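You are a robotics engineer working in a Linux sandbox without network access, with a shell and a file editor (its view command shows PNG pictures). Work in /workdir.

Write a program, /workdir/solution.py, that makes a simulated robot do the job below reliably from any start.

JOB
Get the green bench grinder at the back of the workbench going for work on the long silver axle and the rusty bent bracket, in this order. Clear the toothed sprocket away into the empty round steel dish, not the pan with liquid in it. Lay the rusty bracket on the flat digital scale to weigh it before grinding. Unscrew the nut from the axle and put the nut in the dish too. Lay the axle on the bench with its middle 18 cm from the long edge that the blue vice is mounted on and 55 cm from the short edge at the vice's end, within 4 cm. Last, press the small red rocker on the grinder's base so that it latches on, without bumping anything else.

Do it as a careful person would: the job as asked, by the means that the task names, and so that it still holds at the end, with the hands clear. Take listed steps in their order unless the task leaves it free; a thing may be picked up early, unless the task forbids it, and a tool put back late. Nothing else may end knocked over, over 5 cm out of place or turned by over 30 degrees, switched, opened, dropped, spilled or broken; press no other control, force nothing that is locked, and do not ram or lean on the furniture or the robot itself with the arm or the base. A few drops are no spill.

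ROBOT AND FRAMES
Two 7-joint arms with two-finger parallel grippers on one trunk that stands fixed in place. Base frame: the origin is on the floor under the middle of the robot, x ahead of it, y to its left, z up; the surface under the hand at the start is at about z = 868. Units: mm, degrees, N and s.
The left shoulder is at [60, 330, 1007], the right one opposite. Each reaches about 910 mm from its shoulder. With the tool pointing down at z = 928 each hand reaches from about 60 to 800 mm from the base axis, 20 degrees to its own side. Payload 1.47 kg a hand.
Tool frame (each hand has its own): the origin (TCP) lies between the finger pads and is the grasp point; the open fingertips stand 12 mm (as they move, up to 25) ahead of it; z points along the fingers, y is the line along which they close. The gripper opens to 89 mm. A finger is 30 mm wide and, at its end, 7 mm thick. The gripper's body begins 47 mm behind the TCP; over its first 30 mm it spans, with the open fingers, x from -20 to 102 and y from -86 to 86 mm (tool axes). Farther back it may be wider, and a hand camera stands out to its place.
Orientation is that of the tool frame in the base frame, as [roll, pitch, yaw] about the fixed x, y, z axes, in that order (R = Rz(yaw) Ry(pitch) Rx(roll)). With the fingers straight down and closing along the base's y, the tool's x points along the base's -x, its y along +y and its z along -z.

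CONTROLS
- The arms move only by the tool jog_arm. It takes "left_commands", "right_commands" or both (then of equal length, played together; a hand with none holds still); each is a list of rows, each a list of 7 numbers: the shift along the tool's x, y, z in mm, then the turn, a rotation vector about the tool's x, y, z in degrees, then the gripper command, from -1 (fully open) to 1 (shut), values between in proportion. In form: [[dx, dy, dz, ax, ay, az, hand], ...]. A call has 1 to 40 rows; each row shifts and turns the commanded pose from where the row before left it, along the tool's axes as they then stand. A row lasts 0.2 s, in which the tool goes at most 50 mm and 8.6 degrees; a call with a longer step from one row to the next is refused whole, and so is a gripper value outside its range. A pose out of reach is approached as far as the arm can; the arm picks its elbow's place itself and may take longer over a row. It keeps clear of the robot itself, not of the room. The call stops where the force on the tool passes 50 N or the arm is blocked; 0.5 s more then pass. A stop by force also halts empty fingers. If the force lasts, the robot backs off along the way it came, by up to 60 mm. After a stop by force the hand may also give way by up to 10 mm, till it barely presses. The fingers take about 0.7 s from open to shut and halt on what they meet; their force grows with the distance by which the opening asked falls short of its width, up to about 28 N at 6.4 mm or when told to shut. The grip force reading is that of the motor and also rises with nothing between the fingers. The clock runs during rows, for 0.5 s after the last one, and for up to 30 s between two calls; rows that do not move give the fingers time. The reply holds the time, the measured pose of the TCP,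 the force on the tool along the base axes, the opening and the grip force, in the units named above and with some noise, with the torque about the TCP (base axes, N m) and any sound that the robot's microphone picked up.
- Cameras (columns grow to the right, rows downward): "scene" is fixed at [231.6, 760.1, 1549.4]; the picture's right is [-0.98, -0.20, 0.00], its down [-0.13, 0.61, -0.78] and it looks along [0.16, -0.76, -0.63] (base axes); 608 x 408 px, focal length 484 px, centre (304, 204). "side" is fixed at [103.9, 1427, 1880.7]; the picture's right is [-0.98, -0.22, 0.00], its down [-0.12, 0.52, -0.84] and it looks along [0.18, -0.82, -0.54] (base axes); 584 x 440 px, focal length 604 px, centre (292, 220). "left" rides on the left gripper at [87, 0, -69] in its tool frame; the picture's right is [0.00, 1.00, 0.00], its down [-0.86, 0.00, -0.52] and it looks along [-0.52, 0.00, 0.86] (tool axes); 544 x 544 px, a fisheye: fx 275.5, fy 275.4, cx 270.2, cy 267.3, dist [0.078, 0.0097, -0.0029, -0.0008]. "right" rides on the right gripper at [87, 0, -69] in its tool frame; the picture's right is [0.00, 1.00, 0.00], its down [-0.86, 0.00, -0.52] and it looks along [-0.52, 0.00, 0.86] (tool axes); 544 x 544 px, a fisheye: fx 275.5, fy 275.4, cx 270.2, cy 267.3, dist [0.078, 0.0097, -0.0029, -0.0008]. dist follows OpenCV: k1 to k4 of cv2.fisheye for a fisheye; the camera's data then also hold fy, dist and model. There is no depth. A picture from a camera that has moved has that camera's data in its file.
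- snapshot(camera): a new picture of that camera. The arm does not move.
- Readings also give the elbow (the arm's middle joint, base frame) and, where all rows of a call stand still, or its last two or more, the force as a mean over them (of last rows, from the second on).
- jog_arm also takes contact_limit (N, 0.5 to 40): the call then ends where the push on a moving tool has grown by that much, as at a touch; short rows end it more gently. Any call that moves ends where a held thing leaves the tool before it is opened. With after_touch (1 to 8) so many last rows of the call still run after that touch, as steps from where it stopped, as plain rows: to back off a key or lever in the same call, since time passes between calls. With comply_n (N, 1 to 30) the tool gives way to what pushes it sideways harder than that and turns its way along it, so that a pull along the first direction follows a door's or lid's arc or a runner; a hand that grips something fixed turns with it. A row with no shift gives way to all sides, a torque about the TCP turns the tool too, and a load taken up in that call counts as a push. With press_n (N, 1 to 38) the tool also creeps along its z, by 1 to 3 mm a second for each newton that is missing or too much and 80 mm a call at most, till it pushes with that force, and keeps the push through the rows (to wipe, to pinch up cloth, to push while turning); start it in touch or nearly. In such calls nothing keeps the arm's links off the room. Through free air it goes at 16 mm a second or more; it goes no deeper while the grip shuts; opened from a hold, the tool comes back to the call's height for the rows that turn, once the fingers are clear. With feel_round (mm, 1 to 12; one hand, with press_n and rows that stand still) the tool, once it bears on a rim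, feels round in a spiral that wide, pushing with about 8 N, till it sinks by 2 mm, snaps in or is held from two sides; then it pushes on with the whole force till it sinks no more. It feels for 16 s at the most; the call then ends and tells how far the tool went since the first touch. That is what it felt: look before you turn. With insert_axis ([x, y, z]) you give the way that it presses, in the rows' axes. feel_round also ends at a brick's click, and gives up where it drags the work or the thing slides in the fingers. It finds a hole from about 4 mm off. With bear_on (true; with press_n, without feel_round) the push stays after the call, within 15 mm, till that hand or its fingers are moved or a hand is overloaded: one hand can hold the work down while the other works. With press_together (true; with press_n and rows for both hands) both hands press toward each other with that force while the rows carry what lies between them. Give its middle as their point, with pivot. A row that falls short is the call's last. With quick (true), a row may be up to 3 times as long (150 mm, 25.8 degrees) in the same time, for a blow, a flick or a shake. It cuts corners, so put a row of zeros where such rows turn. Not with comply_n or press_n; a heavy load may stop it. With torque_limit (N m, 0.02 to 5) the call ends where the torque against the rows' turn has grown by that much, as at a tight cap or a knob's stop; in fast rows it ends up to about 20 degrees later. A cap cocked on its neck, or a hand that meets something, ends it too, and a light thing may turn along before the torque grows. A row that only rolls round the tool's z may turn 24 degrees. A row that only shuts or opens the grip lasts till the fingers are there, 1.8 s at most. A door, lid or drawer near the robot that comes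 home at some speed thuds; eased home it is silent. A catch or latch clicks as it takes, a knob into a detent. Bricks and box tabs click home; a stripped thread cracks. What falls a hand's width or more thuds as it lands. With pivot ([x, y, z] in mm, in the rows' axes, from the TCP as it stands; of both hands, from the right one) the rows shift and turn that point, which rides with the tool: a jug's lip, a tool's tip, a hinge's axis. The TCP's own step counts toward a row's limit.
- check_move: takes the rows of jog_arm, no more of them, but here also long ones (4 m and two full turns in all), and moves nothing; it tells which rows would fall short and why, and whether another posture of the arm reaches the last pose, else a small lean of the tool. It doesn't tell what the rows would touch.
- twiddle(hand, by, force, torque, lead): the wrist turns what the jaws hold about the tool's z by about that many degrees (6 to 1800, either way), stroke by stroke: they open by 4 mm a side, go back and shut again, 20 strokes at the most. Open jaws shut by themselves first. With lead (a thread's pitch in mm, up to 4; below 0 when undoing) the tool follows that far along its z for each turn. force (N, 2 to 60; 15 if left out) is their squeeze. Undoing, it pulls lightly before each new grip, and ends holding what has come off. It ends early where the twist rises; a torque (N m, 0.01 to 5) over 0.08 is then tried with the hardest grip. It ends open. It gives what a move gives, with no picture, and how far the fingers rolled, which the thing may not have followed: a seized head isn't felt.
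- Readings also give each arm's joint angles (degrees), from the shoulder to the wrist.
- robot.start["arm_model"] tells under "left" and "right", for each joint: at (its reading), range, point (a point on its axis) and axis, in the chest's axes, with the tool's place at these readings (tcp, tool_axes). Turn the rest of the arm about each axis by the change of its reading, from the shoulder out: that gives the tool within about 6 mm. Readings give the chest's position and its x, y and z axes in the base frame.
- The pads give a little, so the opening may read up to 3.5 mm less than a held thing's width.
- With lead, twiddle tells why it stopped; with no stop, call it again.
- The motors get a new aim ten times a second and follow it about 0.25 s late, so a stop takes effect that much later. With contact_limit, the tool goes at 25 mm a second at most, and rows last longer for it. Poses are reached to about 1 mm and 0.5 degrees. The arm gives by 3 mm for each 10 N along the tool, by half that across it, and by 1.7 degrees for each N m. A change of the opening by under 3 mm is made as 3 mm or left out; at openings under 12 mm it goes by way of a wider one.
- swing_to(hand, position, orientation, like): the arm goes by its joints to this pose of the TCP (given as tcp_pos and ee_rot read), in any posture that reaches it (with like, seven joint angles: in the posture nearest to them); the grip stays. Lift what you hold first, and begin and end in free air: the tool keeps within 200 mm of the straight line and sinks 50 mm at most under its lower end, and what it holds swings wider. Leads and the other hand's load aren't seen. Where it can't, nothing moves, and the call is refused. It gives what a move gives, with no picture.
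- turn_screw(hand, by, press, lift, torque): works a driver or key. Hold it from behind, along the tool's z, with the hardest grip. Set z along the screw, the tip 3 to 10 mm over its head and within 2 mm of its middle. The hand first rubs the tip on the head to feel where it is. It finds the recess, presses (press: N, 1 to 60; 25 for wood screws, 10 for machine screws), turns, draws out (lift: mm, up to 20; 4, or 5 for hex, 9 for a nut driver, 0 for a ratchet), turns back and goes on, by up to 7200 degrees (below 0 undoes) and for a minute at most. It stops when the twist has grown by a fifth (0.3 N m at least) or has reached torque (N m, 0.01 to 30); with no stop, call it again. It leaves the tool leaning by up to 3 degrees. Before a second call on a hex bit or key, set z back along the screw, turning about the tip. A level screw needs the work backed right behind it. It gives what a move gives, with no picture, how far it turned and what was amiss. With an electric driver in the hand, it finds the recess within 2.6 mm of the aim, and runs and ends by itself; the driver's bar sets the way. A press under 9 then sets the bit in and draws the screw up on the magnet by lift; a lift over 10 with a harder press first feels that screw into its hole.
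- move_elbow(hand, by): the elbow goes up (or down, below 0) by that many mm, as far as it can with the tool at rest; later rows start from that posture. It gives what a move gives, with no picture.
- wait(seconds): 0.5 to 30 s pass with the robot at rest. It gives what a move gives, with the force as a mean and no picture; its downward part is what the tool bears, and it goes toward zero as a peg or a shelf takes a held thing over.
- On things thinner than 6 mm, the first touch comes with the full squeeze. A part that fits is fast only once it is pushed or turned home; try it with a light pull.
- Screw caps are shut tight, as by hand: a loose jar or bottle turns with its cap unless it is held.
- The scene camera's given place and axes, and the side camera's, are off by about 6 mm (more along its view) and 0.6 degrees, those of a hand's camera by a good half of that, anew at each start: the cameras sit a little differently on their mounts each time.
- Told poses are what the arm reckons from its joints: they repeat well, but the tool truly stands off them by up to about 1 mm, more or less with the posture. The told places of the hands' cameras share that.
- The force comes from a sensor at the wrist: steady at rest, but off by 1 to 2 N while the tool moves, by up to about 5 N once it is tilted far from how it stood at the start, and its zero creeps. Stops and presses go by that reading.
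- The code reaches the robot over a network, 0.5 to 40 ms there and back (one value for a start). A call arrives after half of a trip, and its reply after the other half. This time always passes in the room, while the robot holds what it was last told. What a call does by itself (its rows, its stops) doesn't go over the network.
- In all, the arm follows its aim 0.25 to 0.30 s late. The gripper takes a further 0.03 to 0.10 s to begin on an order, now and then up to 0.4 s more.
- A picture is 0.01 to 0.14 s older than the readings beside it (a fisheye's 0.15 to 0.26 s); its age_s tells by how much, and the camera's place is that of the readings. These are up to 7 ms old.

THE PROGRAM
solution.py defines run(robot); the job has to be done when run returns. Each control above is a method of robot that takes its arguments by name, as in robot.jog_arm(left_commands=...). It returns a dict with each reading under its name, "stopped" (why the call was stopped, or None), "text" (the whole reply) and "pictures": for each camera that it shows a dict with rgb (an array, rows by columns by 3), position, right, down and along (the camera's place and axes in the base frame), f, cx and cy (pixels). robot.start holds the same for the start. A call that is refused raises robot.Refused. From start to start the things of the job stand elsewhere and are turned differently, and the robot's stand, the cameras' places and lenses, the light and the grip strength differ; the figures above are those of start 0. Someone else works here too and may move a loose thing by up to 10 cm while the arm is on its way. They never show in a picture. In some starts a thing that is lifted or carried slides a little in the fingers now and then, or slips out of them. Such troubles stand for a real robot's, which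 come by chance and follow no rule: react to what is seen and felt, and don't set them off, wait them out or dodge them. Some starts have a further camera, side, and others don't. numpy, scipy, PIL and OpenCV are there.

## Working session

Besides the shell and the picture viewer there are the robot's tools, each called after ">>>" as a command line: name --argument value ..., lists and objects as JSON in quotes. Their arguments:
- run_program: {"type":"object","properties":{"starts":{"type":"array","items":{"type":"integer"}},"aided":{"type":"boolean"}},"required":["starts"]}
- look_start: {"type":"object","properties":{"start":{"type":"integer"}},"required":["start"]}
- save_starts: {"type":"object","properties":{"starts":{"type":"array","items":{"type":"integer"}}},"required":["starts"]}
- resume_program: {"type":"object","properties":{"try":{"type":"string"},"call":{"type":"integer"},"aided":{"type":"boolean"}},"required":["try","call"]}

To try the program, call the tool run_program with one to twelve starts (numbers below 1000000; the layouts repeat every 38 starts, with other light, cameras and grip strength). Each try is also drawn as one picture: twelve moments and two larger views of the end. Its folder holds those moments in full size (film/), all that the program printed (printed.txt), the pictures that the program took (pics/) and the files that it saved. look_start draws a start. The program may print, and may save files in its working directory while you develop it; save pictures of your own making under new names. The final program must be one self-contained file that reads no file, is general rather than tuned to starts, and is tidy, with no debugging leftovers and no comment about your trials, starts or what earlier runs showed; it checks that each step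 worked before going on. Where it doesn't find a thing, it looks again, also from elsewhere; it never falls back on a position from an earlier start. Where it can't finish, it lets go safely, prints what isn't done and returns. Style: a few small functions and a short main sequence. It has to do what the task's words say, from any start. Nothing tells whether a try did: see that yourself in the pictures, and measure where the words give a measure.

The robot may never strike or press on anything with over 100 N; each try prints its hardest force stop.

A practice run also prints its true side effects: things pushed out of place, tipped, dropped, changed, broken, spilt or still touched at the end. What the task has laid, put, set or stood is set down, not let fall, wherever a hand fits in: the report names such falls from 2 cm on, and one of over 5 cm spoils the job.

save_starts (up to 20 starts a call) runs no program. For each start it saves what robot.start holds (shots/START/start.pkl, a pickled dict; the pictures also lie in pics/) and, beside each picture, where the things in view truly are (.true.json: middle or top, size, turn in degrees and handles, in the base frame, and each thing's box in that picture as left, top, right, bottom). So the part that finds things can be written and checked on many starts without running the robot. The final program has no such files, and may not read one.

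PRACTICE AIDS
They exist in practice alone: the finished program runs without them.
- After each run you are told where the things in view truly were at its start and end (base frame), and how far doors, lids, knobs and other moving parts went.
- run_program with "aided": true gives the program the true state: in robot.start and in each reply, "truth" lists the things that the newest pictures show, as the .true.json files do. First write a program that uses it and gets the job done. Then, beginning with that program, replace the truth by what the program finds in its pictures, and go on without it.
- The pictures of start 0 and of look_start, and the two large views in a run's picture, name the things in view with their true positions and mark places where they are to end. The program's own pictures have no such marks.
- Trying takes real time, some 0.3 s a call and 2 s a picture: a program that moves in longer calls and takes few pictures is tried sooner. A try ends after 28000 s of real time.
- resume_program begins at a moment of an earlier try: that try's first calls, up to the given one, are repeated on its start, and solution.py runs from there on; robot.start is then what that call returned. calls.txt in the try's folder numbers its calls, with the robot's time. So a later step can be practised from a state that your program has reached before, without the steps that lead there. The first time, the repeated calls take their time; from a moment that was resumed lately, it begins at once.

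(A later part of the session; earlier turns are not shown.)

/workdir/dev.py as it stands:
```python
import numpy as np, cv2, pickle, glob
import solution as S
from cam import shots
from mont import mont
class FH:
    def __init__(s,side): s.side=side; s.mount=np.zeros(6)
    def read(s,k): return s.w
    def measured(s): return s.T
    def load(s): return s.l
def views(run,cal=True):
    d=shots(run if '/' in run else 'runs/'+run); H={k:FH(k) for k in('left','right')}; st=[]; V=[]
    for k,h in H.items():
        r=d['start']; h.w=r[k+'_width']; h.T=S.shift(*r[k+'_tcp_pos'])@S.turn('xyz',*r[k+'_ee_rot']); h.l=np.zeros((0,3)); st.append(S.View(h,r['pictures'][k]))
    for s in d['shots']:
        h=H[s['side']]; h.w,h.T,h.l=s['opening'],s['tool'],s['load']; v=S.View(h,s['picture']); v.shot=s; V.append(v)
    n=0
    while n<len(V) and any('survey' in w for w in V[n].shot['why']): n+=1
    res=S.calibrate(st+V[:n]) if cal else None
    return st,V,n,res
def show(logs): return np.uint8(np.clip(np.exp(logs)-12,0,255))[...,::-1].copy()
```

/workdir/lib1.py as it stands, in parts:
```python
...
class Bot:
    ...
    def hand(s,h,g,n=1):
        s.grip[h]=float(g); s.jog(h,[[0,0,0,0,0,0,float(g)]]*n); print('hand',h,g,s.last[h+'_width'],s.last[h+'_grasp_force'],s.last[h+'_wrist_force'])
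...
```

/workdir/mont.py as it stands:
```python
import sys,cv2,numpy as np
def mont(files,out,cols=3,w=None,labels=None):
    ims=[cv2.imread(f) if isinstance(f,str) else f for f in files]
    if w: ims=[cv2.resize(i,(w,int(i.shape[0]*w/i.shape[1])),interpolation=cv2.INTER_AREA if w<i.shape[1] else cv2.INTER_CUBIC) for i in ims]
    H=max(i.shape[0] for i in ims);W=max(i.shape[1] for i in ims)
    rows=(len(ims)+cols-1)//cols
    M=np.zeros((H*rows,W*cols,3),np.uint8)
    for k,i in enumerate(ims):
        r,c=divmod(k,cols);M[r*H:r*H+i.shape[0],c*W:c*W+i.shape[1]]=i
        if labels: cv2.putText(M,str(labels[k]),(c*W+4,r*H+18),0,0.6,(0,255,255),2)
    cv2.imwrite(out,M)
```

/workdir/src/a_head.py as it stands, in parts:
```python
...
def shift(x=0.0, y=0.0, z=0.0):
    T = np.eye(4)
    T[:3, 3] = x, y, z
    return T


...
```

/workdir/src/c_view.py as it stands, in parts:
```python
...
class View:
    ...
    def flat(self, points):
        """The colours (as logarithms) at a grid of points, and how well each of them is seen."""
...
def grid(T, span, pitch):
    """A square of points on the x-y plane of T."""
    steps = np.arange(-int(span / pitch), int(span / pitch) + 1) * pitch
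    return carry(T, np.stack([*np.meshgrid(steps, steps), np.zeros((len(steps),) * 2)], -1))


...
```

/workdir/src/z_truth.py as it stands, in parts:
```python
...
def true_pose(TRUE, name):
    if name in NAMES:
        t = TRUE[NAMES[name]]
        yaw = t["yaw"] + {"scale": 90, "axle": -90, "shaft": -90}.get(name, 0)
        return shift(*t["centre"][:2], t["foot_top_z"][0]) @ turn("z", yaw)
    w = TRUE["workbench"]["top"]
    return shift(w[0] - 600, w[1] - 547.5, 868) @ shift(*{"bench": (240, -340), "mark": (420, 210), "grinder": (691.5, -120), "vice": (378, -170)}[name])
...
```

>>> run_program --starts '[3,7,13,14,17,29,30,37]' --aided true

```text
start 3: the program ran to its end; ended at 80 s after 46 calls; force stops 0; side effects: none; picture: runs/010_start3/film.png
truly, at the start (base frame, mm): greasy drive sprocket middle [575.0, 263.0, 873.0], turned -103.0 degrees; steel parts dish middle [530.0, -50.0, 889.0], turned -90.0 degrees; rusty exhaust hanger middle [635.0, -45.0, 885.0], turned -87.0 degrees; kitchen scale pan top [748.0, 120.0, 886.0], turned -90.0 degrees; front wheel axle middle [430.0, 109.0, 878.0], turned 0.0 degrees; workbench top [750.0, 497.0, 868.0], turned -90.0 degrees; bench grinder switch middle [844.0, -170.0, 896.0], turned to -7.0 degrees (shut -7.0, open 7.0); vice jaw middle [400.0, -220.0, 938.0], slid to 0.0 (shut 0.0, open 80.0); vice screw bar middle [325.0, -220.0, 914.0], turned to 0.0 degrees (shut 0.0, open 200.0); axle nut middle [430.0, 17.0, 878.0], turned 0.0 degrees; kitchen scale tare button middle [644.0, 65.0, 887.0], slid to -0.0 (shut 0.0, open 2.0)
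truly, at the end (base frame, mm): greasy drive sprocket middle [575.0, 263.0, 873.0], turned -103.0 degrees; steel parts dish middle [530.0, -50.0, 889.0], turned -90.0 degrees; rusty exhaust hanger middle [635.0, -45.0, 885.0], turned -87.0 degrees; kitchen scale pan top [748.0, 120.0, 886.0], turned -90.0 degrees; front wheel axle middle [430.0, 109.0, 878.0], turned 0.0 degrees; bench grinder switch middle [844.0, -170.0, 896.0], turned to -7.0 degrees (shut -7.0, open 7.0); bench grinder wheels middle [920.0, -170.0, 993.0], turned to 0.0 degrees (shut 0.0, open 180.0); kitchen scale tare button middle [644.0, 65.0, 887.0], slid to -0.0 (shut 0.0, open 2.0); kitchen scale middle [730.0, 120.0, 877.0], turned -90.0 degrees; steel wash pan middle [970.0, 145.0, 898.0], turned -90.0 degrees; vice jaw middle [400.0, -220.0, 938.0], slid to 0.0 (shut 0.0, open 80.0); degreaser spray bottle trigger middle [820.0, -580.0, 1140.0], turned to -0.0 degrees (shut 0.0, open 20.0); axle nut middle [430.0, 17.0, 878.0], turned 0.0 degrees; degreaser spray bottle middle [820.0, -610.0, 1072.0], turned -90.0 degrees
truly, parts that move: bench grinder switch turns from -7 (shut) to 7 (open) degrees: -7 at the start, -7 to -7 on the way, -7 at the end; vice jaw slides from 0 (shut) to 80 (open) mm: 0 at the start, 0 to 0 on the way, 0 at the end; vice screw bar turns from 0 (shut) to 200 (open) degrees: 0 at the start, 0 to 0 on the way, 0 at the end; kitchen scale tare button slides from 0 (shut) to 2 (open) mm: -0 at the start, -0 to -0 on the way, -0 at the end; bench grinder wheels turns from 0 (shut) to 180 (open) degrees: 0 at the start, 0 to 0 on the way, 0 at the end; degreaser spray bottle trigger turns from 0 (shut) to 20 (open) degrees: -0 at the start, -0 to -0 on the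 way, -0 at the end
real time 82 cpu 6

start 7: the program ran to its end; ended at 93 s after 48 calls; force stops 0; side effects: none; picture: runs/010_start7/film.png
truly, at the start (base frame, mm): greasy drive sprocket middle [400.0, 231.0, 873.0], turned 174.0 degrees; steel parts dish middle [427.0, -20.0, 889.0], turned 73.0 degrees; rusty exhaust hanger middle [610.0, -152.0, 885.0], turned -48.0 degrees; kitchen scale pan top [598.0, 170.0, 886.0], turned -90.0 degrees; front wheel axle middle [280.0, 159.0, 878.0], turned 0.0 degrees; workbench top [600.0, 547.0, 868.0], turned -90.0 degrees; bench grinder switch middle [694.0, -120.0, 896.0], turned to -7.0 degrees (shut -7.0, open 7.0); vice jaw middle [250.0, -170.0, 938.0], slid to 0.0 (shut 0.0, open 80.0); vice screw bar middle [175.0, -170.0, 914.0], turned to 0.0 degrees (shut 0.0, open 200.0); axle nut middle [280.0, 67.0, 878.0], turned 0.0 degrees; kitchen scale tare button middle [494.0, 115.0, 887.0], slid to -0.0 (shut 0.0, open 2.0); kitchen scale middle [580.0, 170.0, 877.0], turned -90.0 degrees; bench grinder wheels middle [770.0, -120.0, 993.0], turned to 0.0 degrees (shut 0.0, open 180.0)
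truly, at the end (base frame, mm): greasy drive sprocket middle [400.0, 231.0, 873.0], turned 174.0 degrees; steel parts dish middle [427.0, -20.0, 889.0], turned 73.0 degrees; rusty exhaust hanger middle [610.0, -152.0, 885.0], turned -48.0 degrees; kitchen scale pan top [598.0, 170.0, 886.0], turned -90.0 degrees; front wheel axle middle [280.0, 159.0, 878.0], turned 0.0 degrees; workbench top [600.0, 547.0, 868.0], turned -90.0 degrees; bench grinder switch middle [694.0, -120.0, 896.0], turned to -7.0 degrees (shut -7.0, open 7.0); bench grinder wheels middle [770.0, -120.0, 993.0], turned to 0.0 degrees (shut 0.0, open 180.0); kitchen scale tare button middle [494.0, 115.0, 887.0], slid to -0.0 (shut 0.0, open 2.0); kitchen scale middle [580.0, 170.0, 877.0], turned -90.0 degrees; steel wash pan middle [820.0, 195.0, 898.0], turned -90.0 degrees; vice jaw middle [250.0, -170.0, 938.0], slid to 0.0 (shut 0.0, open 80.0); degreaser spray bottle trigger middle [670.0, -529.0, 1140.0], turned to -0.0 degrees (shut 0.0, open 20.0); axle nut middle [280.0, 67.0, 878.0], turned 0.0 degrees; degreaser spray bottle middle [670.0, -560.0, 1072.0], turned -90.0 degrees
truly, parts that move: bench grinder switch turns from -7 (shut) to 7 (open) degrees: -7 at the start, -7 to -7 on the way, -7 at the end; vice jaw slides from 0 (shut) to 80 (open) mm: 0 at the start, 0 to 0 on the way, 0 at the end; vice screw bar turns from 0 (shut) to 200 (open) degrees: 0 at the start, 0 to 0 on the way, 0 at the end; kitchen scale tare button slides from 0 (shut) to 2 (open) mm: -0 at the start, -0 to -0 on the way, -0 at the end; bench grinder wheels turns from 0 (shut) to 180 (open) degrees: 0 at the start, 0 to 0 on the way, 0 at the end; degreaser spray bottle trigger turns from 0 (shut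) to 20 (open) degrees: -0 at the start, -0 to -0 on the way, -0 at the end
real time 97 cpu 6

start 13: the program ran to its end; ended at 84 s after 46 calls; force stops 0; side effects: none; picture: runs/010_start13/film.png
truly, at the start (base frame, mm): greasy drive sprocket middle [376.0, 318.0, 873.0], turned -175.0 degrees; steel parts dish middle [380.0, 50.0, 889.0], turned -90.0 degrees; rusty exhaust hanger middle [594.0, -152.0, 885.0], turned 102.0 degrees; kitchen scale pan top [598.0, 220.0, 886.0], turned -90.0 degrees; front wheel axle middle [280.0, 209.0, 878.0], turned 0.0 degrees; workbench top [600.0, 597.0, 868.0], turned -90.0 degrees; bench grinder switch middle [694.0, -70.0, 896.0], turned to -7.0 degrees (shut -7.0, open 7.0); vice jaw middle [250.0, -120.0, 938.0], slid to 0.0 (shut 0.0, open 80.0); vice screw bar middle [175.0, -120.0, 914.0], turned to 0.0 degrees (shut 0.0, open 200.0); axle nut middle [280.0, 117.0, 878.0], turned 0.0 degrees; kitchen scale tare button middle [494.0, 165.0, 887.0], slid to -0.0 (shut 0.0, open 2.0); bench grinder wheels middle [770.0, -70.0, 993.0], turned to 0.0 degrees (shut 0.0, open 180.0); kitchen scale middle [580.0, 220.0, 877.0], turned -90.0 degrees
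truly, at the end (base frame, mm): greasy drive sprocket middle [376.0, 318.0, 873.0], turned -175.0 degrees; steel parts dish middle [380.0, 50.0, 889.0], turned -90.0 degrees; rusty exhaust hanger middle [594.0, -152.0, 885.0], turned 102.0 degrees; kitchen scale pan top [598.0, 220.0, 886.0], turned -90.0 degrees; front wheel axle middle [280.0, 209.0, 878.0], turned 0.0 degrees; workbench top [600.0, 597.0, 868.0], turned -90.0 degrees; bench grinder switch middle [694.0, -70.0, 896.0], turned to -7.0 degrees (shut -7.0, open 7.0); bench grinder wheels middle [770.0, -70.0, 993.0], turned to 0.0 degrees (shut 0.0, open 180.0); kitchen scale tare button middle [494.0, 165.0, 887.0], slid to -0.0 (shut 0.0, open 2.0); kitchen scale middle [580.0, 220.0, 877.0], turned -90.0 degrees; steel wash pan middle [820.0, 245.0, 898.0], turned -90.0 degrees; vice jaw middle [250.0, -120.0, 938.0], slid to 0.0 (shut 0.0, open 80.0); degreaser spray bottle trigger middle [670.0, -479.0, 1140.0], turned to -0.0 degrees (shut 0.0, open 20.0); axle nut middle [280.0, 117.0, 878.0], turned 0.0 degrees
truly, parts that move: bench grinder switch turns from -7 (shut) to 7 (open) degrees: -7 at the start, -7 to -7 on the way, -7 at the end; vice jaw slides from 0 (shut) to 80 (open) mm: 0 at the start, 0 to 0 on the way, 0 at the end; vice screw bar turns from 0 (shut) to 200 (open) degrees: 0 at the start, 0 to 0 on the way, 0 at the end; kitchen scale tare button slides from 0 (shut) to 2 (open) mm: -0 at the start, -0 to -0 on the way, -0 at the end; bench grinder wheels turns from 0 (shut) to 180 (open) degrees: 0 at the start, 0 to 0 on the way, 0 at the end; degreaser spray bottle trigger turns from 0 (shut) to 20 (open) degrees: -0 at the start, -0 to -0 on the way, -0 at the end
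real time 85 cpu 5

start 14: the program ran to its end; ended at 92 s after 48 calls; force stops 0; side effects: none; picture: runs/010_start14/film.png
truly, at the start (base frame, mm): greasy drive sprocket middle [352.0, 232.0, 873.0], turned -69.0 degrees; steel parts dish middle [483.0, -44.0, 889.0], turned 41.0 degrees; rusty exhaust hanger middle [613.0, -229.0, 885.0], turned -140.0 degrees; kitchen scale pan top [598.0, 220.0, 886.0], turned -90.0 degrees; front wheel axle middle [280.0, 209.0, 878.0], turned 0.0 degrees; workbench top [600.0, 597.0, 868.0], turned -90.0 degrees; bench grinder switch middle [694.0, -70.0, 896.0], turned to -7.0 degrees (shut -7.0, open 7.0); vice jaw middle [250.0, -120.0, 938.0], slid to 0.0 (shut 0.0, open 80.0); vice screw bar middle [175.0, -120.0, 914.0], turned to 0.0 degrees (shut 0.0, open 200.0); axle nut middle [280.0, 117.0, 878.0], turned 0.0 degrees; kitchen scale tare button middle [494.0, 165.0, 887.0], slid to -0.0 (shut 0.0, open 2.0); kitchen scale middle [580.0, 220.0, 877.0], turned -90.0 degrees; bench grinder wheels middle [770.0, -70.0, 993.0], turned to 0.0 degrees (shut 0.0, open 180.0); red sorting tray middle [470.0, -520.0, 978.0], turned -90.0 degrees
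truly, at the end (base frame, mm): greasy drive sprocket middle [352.0, 232.0, 873.0], turned -69.0 degrees; steel parts dish middle [483.0, -44.0, 889.0], turned 41.0 degrees; rusty exhaust hanger middle [613.0, -229.0, 885.0], turned -140.0 degrees; kitchen scale pan top [598.0, 220.0, 886.0], turned -90.0 degrees; front wheel axle middle [280.0, 209.0, 878.0], turned 0.0 degrees; workbench top [600.0, 597.0, 868.0], turned -90.0 degrees; bench grinder switch middle [694.0, -70.0, 896.0], turned to -7.0 degrees (shut -7.0, open 7.0); bench grinder wheels middle [770.0, -70.0, 993.0], turned to 0.0 degrees (shut 0.0, open 180.0); bench grinder cord middle [922.0, -138.0, 978.0]; kitchen scale tare button middle [494.0, 165.0, 887.0], slid to -0.0 (shut 0.0, open 2.0); kitchen scale middle [580.0, 220.0, 877.0], turned -90.0 degrees; bench grinder plug middle [948.0, -150.0, 1208.0], turned -90.0 degrees; steel wash pan middle [820.0, 245.0, 898.0], turned -90.0 degrees; vice jaw middle [250.0, -120.0, 938.0], slid to 0.0 (shut 0.0, open 80.0); degreaser spray bottle trigger middle [670.0, -479.0, 1140.0], turned to -0.0 degrees (shut 0.0, open 20.0); axle nut middle [280.0, 117.0, 878.0], turned 0.0 degrees
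truly, parts that move: bench grinder switch turns from -7 (shut) to 7 (open) degrees: -7 at the start, -7 to -7 on the way, -7 at the end; vice jaw slides from 0 (shut) to 80 (open) mm: 0 at the start, 0 to 0 on the way, 0 at the end; vice screw bar turns from 0 (shut) to 200 (open) degrees: 0 at the start, 0 to 0 on the way, 0 at the end; kitchen scale tare button slides from 0 (shut) to 2 (open) mm: -0 at the start, -0 to -0 on the way, -0 at the end; bench grinder wheels turns from 0 (shut) to 180 (open) degrees: 0 at the start, 0 to 0 on the way, 0 at the end; degreaser spray bottle trigger turns from 0 (shut) to 20 (open) degrees: -0 at the start, -0 to -0 on the way, -0 at the end
real time 93 cpu 7

start 17: the program ran to its end; ended at 91 s after 48 calls; force stops 0; side effects: none; picture: runs/010_start17/film.png
truly, at the start (base frame, mm): greasy drive sprocket middle [328.0, 375.0, 873.0], turned 74.0 degrees; steel parts dish middle [479.0, -197.0, 889.0], turned 180.0 degrees; rusty exhaust hanger middle [614.0, -81.0, 885.0], turned -72.0 degrees; kitchen scale pan top [598.0, 170.0, 886.0], turned -90.0 degrees; front wheel axle middle [280.0, 159.0, 878.0], turned 0.0 degrees; workbench top [600.0, 547.0, 868.0], turned -90.0 degrees; bench grinder switch middle [694.0, -120.0, 896.0], turned to -7.0 degrees (shut -7.0, open 7.0); vice jaw middle [250.0, -170.0, 938.0], slid to 0.0 (shut 0.0, open 80.0); vice screw bar middle [175.0, -170.0, 914.0], turned to 0.0 degrees (shut 0.0, open 200.0); axle nut middle [280.0, 67.0, 878.0], turned 0.0 degrees; kitchen scale tare button middle [494.0, 115.0, 887.0], slid to -0.0 (shut 0.0, open 2.0); bench grinder wheels middle [770.0, -120.0, 993.0], turned to 0.0 degrees (shut 0.0,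 open 180.0); kitchen scale middle [580.0, 170.0, 877.0], turned -90.0 degrees
truly, at the end (base frame, mm): greasy drive sprocket middle [328.0, 375.0, 873.0], turned 74.0 degrees; steel parts dish middle [479.0, -197.0, 889.0], turned 180.0 degrees; rusty exhaust hanger middle [614.0, -81.0, 885.0], turned -72.0 degrees; kitchen scale pan top [598.0, 170.0, 886.0], turned -90.0 degrees; front wheel axle middle [280.0, 159.0, 878.0], turned 0.0 degrees; workbench top [600.0, 547.0, 868.0], turned -90.0 degrees; bench grinder switch middle [694.0, -120.0, 896.0], turned to -7.0 degrees (shut -7.0, open 7.0); bench grinder wheels middle [770.0, -120.0, 993.0], turned to 0.0 degrees (shut 0.0, open 180.0); kitchen scale tare button middle [494.0, 115.0, 887.0], slid to -0.0 (shut 0.0, open 2.0); kitchen scale middle [580.0, 170.0, 877.0], turned -90.0 degrees; steel wash pan middle [820.0, 195.0, 898.0], turned -90.0 degrees; vice jaw middle [250.0, -170.0, 938.0], slid to 0.0 (shut 0.0, open 80.0); degreaser spray bottle trigger middle [670.0, -529.0, 1140.0], turned to -0.0 degrees (shut 0.0, open 20.0); axle nut middle [280.0, 67.0, 878.0], turned 0.0 degrees
truly, parts that move: bench grinder switch turns from -7 (shut) to 7 (open) degrees: -7 at the start, -7 to -7 on the way, -7 at the end; vice jaw slides from 0 (shut) to 80 (open) mm: 0 at the start, 0 to 0 on the way, 0 at the end; vice screw bar turns from 0 (shut) to 200 (open) degrees: 0 at the start, 0 to 0 on the way, 0 at the end; kitchen scale tare button slides from 0 (shut) to 2 (open) mm: -0 at the start, -0 to -0 on the way, -0 at the end; bench grinder wheels turns from 0 (shut) to 180 (open) degrees: 0 at the start, 0 to 0 on the way, 0 at the end; degreaser spray bottle trigger turns from 0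 (shut) to 20 (open) degrees: -0 at the start, -0 to -0 on the way, -0 at the end
real time 94 cpu 5

start 29: the program ran to its end; ended at 87 s after 48 calls; force stops 0; side effects: none; picture: runs/010_start29/film.png
truly, at the start (base frame, mm): greasy drive sprocket middle [474.0, 254.0, 873.0], turned 178.0 degrees; steel parts dish middle [619.0, -127.0, 889.0], turned 84.0 degrees; rusty exhaust hanger middle [800.0, -260.0, 885.0], turned 64.0 degrees; kitchen scale pan top [798.0, 70.0, 886.0], turned -90.0 degrees; front wheel axle middle [480.0, 59.0, 878.0], turned 0.0 degrees; workbench top [800.0, 447.0, 868.0], turned -90.0 degrees; bench grinder switch middle [894.0, -220.0, 896.0], turned to -7.0 degrees (shut -7.0, open 7.0); vice jaw middle [450.0, -270.0, 938.0], slid to 0.0 (shut 0.0, open 80.0); vice screw bar middle [375.0, -270.0, 914.0], turned to 0.0 degrees (shut 0.0, open 200.0); axle nut middle [480.0, -33.0, 878.0], turned 0.0 degrees
truly, at the end (base frame, mm): greasy drive sprocket middle [474.0, 254.0, 873.0], turned 178.0 degrees; steel parts dish middle [619.0, -127.0, 889.0], turned 84.0 degrees; rusty exhaust hanger middle [800.0, -260.0, 885.0], turned 64.0 degrees; kitchen scale pan top [798.0, 70.0, 886.0], turned -90.0 degrees; front wheel axle middle [480.0, 59.0, 878.0], turned 0.0 degrees; workbench top [800.0, 447.0, 868.0], turned -90.0 degrees; bench grinder switch middle [894.0, -220.0, 896.0], turned to -7.0 degrees (shut -7.0, open 7.0); bench grinder wheels middle [970.0, -220.0, 993.0], turned to 0.0 degrees (shut 0.0, open 180.0); kitchen scale tare button middle [694.0, 15.0, 887.0], slid to -0.0 (shut 0.0, open 2.0); bench grinder cord middle [1122.0, -288.0, 978.0]; kitchen scale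 middle [780.0, 70.0, 877.0], turned -90.0 degrees; vice jaw middle [450.0, -270.0, 938.0], slid to 0.0 (shut 0.0, open 80.0); degreaser spray bottle trigger middle [870.0, -630.0, 1140.0], turned to -0.0 degrees (shut 0.0, open 20.0); degreaser spray bottle middle [870.0, -660.0, 1072.0], turned -90.0 degrees; axle nut middle [480.0, -33.0, 878.0], turned 0.0 degrees; steel wash pan middle [1020.0, 95.0, 898.0], turned -90.0 degrees
truly, parts that move: bench grinder switch turns from -7 (shut) to 7 (open) degrees: -7 at the start, -7 to -7 on the way, -7 at the end; vice jaw slides from 0 (shut) to 80 (open) mm: 0 at the start, 0 to 0 on the way, 0 at the end; vice screw bar turns from 0 (shut) to 200 (open) degrees: 0 at the start, 0 to 0 on the way, 0 at the end; kitchen scale tare button slides from 0 (shut) to 2 (open) mm: -0 at the start, -0 to -0 on the way, -0 at the end; bench grinder wheels turns from 0 (shut) to 180 (open) degrees: 0 at the start, 0 to 0 on the way, 0 at the end; degreaser spray bottle trigger turns from 0 (shut) to 20 (open) degrees: -0 at the start, -0 to -0 on the way, -0 at the end
real time 89 cpu 3

start 30: the program ran to its end; ended at 89 s after 48 calls; force stops 0; side effects: none; picture: runs/010_start30/film.png
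truly, at the start (base frame, mm): greasy drive sprocket middle [326.0, 312.0, 873.0], turned -128.0 degrees; steel parts dish middle [509.0, -37.0, 889.0], turned -156.0 degrees; rusty exhaust hanger middle [467.0, -228.0, 885.0], turned -65.0 degrees; kitchen scale pan top [548.0, 170.0, 886.0], turned -90.0 degrees; front wheel axle middle [230.0, 159.0, 878.0], turned 0.0 degrees; workbench top [550.0, 548.0, 868.0], turned -90.0 degrees; bench grinder switch middle [645.0, -120.0, 896.0], turned to -7.0 degrees (shut -7.0, open 7.0); vice jaw middle [200.0, -170.0, 938.0], slid to 0.0 (shut 0.0, open 80.0); kitchen scale tare button middle [444.0, 115.0, 887.0], slid to -0.0 (shut 0.0, open 2.0); axle nut middle [230.0, 67.0, 878.0], turned 0.0 degrees; kitchen scale middle [530.0, 170.0, 877.0], turned -90.0 degrees; vice screw bar middle [125.0, -170.0, 914.0], turned to 0.0 degrees (shut 0.0, open 200.0); bench grinder wheels middle [720.0, -120.0, 993.0], turned to 0.0 degrees (shut 0.0, open 180.0); round engine cover middle [522.0, 414.0, 877.0], turned -70.0 degrees
truly, at the end (base frame, mm): greasy drive sprocket middle [326.0, 312.0, 873.0], turned -128.0 degrees; steel parts dish middle [509.0, -37.0, 889.0], turned -156.0 degrees; rusty exhaust hanger middle [467.0, -228.0, 885.0], turned -65.0 degrees; kitchen scale pan top [548.0, 170.0, 886.0], turned -90.0 degrees; front wheel axle middle [230.0, 159.0, 878.0], turned 0.0 degrees; workbench top [550.0, 548.0, 868.0], turned -90.0 degrees; bench grinder switch middle [645.0, -120.0, 896.0], turned to -7.0 degrees (shut -7.0, open 7.0); bench grinder wheels middle [720.0, -120.0, 993.0], turned to 0.0 degrees (shut 0.0, open 180.0); kitchen scale tare button middle [444.0, 115.0, 887.0], slid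 to -0.0 (shut 0.0, open 2.0); kitchen scale middle [530.0, 170.0, 877.0], turned -90.0 degrees; steel wash pan middle [770.0, 195.0, 898.0], turned -90.0 degrees; vice jaw middle [200.0, -170.0, 938.0], slid to 0.0 (shut 0.0, open 80.0); degreaser spray bottle trigger middle [620.0, -529.0, 1140.0], turned to -0.0 degrees (shut 0.0, open 20.0); round engine cover middle [522.0, 414.0, 877.0], turned -70.0 degrees; axle nut middle [230.0, 67.0, 878.0], turned 0.0 degrees
truly, parts that move: bench grinder switch turns from -7 (shut) to 7 (open) degrees: -7 at the start, -7 to -7 on the way, -7 at the end; vice jaw slides from 0 (shut) to 80 (open) mm: 0 at the start, 0 to 0 on the way, 0 at the end; kitchen scale tare button slides from 0 (shut) to 2 (open) mm: -0 at the start, -0 to -0 on the way, -0 at the end; vice screw bar turns from 0 (shut) to 200 (open) degrees: 0 at the start, 0 to 0 on the way, 0 at the end; bench grinder wheels turns from 0 (shut) to 180 (open) degrees: 0 at the start, 0 to 0 on the way, 0 at the end; degreaser spray bottle trigger turns from 0 (shut) to 20 (open) degrees: -0 at the start, -0 to -0 on the way, -0 at the end
real time 95 cpu 5

start 37: the program ran to its end; ended at 73 s after 41 calls; force stops 0; side effects: none; picture: runs/010_start37/film.png
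truly, at the start (base frame, mm): greasy drive sprocket middle [352.0, 210.0, 873.0], turned -107.0 degrees; steel parts dish middle [380.0, 0.0, 889.0], turned -90.0 degrees; rusty exhaust hanger middle [666.0, -22.0, 885.0], turned -171.0 degrees; kitchen scale pan top [598.0, 170.0, 886.0], turned -90.0 degrees; front wheel axle middle [280.0, 159.0, 878.0], turned 0.0 degrees; workbench top [600.0, 547.0, 868.0], turned -90.0 degrees; bench grinder switch middle [694.0, -120.0, 896.0], turned to -7.0 degrees (shut -7.0, open 7.0); vice jaw middle [250.0, -170.0, 938.0], slid to 0.0 (shut 0.0, open 80.0); vice screw bar middle [175.0, -170.0, 914.0], turned to 0.0 degrees (shut 0.0, open 200.0); axle nut middle [280.0, 67.0, 878.0], turned 0.0 degrees; kitchen scale tare button middle [494.0, 115.0, 887.0], slid to -0.0 (shut 0.0, open 2.0); kitchen scale middle [580.0, 170.0, 877.0], turned -90.0 degrees; bench grinder wheels middle [770.0, -120.0, 993.0], turned to 0.0 degrees (shut 0.0, open 180.0)
truly, at the end (base frame, mm): greasy drive sprocket middle [352.0, 210.0, 873.0], turned -107.0 degrees; steel parts dish middle [380.0, 0.0, 889.0], turned -90.0 degrees; rusty exhaust hanger middle [666.0, -22.0, 885.0], turned -171.0 degrees; kitchen scale pan top [598.0, 170.0, 886.0], turned -90.0 degrees; front wheel axle middle [280.0, 159.0, 878.0], turned 0.0 degrees; workbench top [600.0, 547.0, 868.0], turned -90.0 degrees; bench grinder switch middle [694.0, -120.0, 896.0], turned to -7.0 degrees (shut -7.0, open 7.0); bench grinder wheels middle [770.0, -120.0, 993.0], turned to 0.0 degrees (shut 0.0, open 180.0); bench grinder cord middle [922.0, -188.0, 978.0]; kitchen scale tare button middle [494.0, 115.0, 887.0], slid to -0.0 (shut 0.0, open 2.0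); kitchen scale middle [580.0, 170.0, 877.0], turned -90.0 degrees; steel wash pan middle [820.0, 195.0, 898.0], turned -90.0 degrees; vice jaw middle [250.0, -170.0, 938.0], slid to 0.0 (shut 0.0, open 80.0); degreaser spray bottle trigger middle [670.0, -529.0, 1140.0], turned to -0.0 degrees (shut 0.0, open 20.0); axle nut middle [280.0, 67.0, 878.0], turned 0.0 degrees; degreaser spray bottle middle [670.0, -560.0, 1072.0], turned -90.0 degrees
truly, parts that move: bench grinder switch turns from -7 (shut) to 7 (open) degrees: -7 at the start, -7 to -7 on the way, -7 at the end; vice jaw slides from 0 (shut) to 80 (open) mm: 0 at the start, 0 to 0 on the way, 0 at the end; vice screw bar turns from 0 (shut) to 200 (open) degrees: 0 at the start, 0 to 0 on the way, 0 at the end; kitchen scale tare button slides from 0 (shut) to 2 (open) mm: -0 at the start, -0 to -0 on the way, -0 at the end; bench grinder wheels turns from 0 (shut) to 180 (open) degrees: 0 at the start, 0 to 0 on the way, 0 at the end; degreaser spray bottle trigger turns from 0 (shut) to 20 (open) degrees: -0 at the start, -0 to -0 on the way, -0 at the end
real time 81 cpu 7
```

```bash
cd /workdir; cat > /tmp/a.py <<'E'
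import sys,time; sys.path.insert(0,'/workdir')
from dev import *
np.set_printoptions(precision=2,suppress=True,linewidth=150)
D={}
for run in ['010_start%d'%s for s in (3,7,13,14,17,29,30,37)]:
    t=time.time(); st,V,n,res=views(run); D[run]=V
    print(run,len(res)//2,np.percentile(abs(res),[50,75,90]),st[0].hand.mount,st[1].hand.mount,'%.1fs'%(time.time()-t))
def tile(V,T,h,span,px=440):
    pitch=2*span/px; P=S.grid(T@S.shift(z=h),span,pitch); F=[v.flat(P) for v in V]
    W=sum(w for _,w in F)+1e-6; im=show(sum(l*w[...,None] for l,w in F)/W[...,None])
    for k in range(-int(span//10),int(span//10)+1):
        c=int(round(len(im)//2+k*10/pitch)); L=10 if k%5==0 else 5
        cv2.line(im,(c,0),(c,L),(0,255,255)); cv2.line(im,(0,c),(L,c),(0,255,255))
    return im
V=D['010_start14']; TR=V[-1].shot['truth']; tp=lambda n:S.true_pose(TR,n)
ims=[];lab=[]
for n,h,span,vs,off in (('sprocket',8,50,V[8:9],0),('sprocket',10,50,V[:8],0),('bracket',4,70,V[9:10],0),('bracket',35,70,V[:8],0),('dish',3,90,V[:8],0),('dish',42,90,V[:8],0),('scale',18,120,V[:8],0),('axle',9.5,110,V[10:11],0),('vice',12,110,V[:8],-50),('grinder',30,110,V[:8],30),('grinder',100,190,V[:8],0),('bench',0,400,V[:8],300)):
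    ims.append(tile(vs,tp(n)@S.shift(off,300 if n=='bench' else 0),h,span)); lab.append(f'{n} {h}')
mont(ims,'v/a.png',4,labels=lab)
E
python /tmp/a.py
```

```text
010_start3 796 [0.32 0.59 1.5 ] [-2.54 -1.96 -4.1   0.05  0.07 -0.36] [-0.05 -1.74  0.43 -0.03 -0.21  0.07] 1.4s
010_start7 999 [0.44 0.93 2.14] [ -1.31  -0.71 -10.15   0.12   0.09  -0.02] [-0.26  0.54 -1.9   0.02  0.19  0.22] 1.3s
010_start13 824 [0.35 0.7  1.69] [ 2.2   0.96 10.24 -0.1   0.48  0.11] [-0.69  0.98  3.95 -0.11  0.26  0.14] 1.3s
010_start14 925 [0.71 1.23 1.86] [-2.42  1.76  3.17 -0.38  0.09 -0.02] [-1.24 -3.13  3.39 -0.04  0.44  0.03] 1.4s
010_start17 959 [0.49 0.86 1.9 ] [-1.72  5.7   1.03 -0.14  0.16  0.35] [-1.87  3.18 -2.2   0.    0.01  0.01] 1.3s
010_start29 633 [0.41 0.74 1.86] [ 2.11  2.36 -1.95 -0.65 -0.18 -0.1 ] [ 0.51  0.97 -1.81 -0.52 -0.07  0.1 ] 1.4s
010_start30 942 [0.73 1.31 2.13] [ 0.34 -2.3   1.16 -0.38 -0.21 -0.57] [-3.26  0.3  -2.92 -0.32  0.31 -0.37] 1.3s
010_start37 985 [0.36 0.65 1.13] [-1.36  1.96 -4.89  0.08  0.14  0.02] [ 0.36  2.97 -0.97  0.1   0.08 -0.1 ] 1.3s
```

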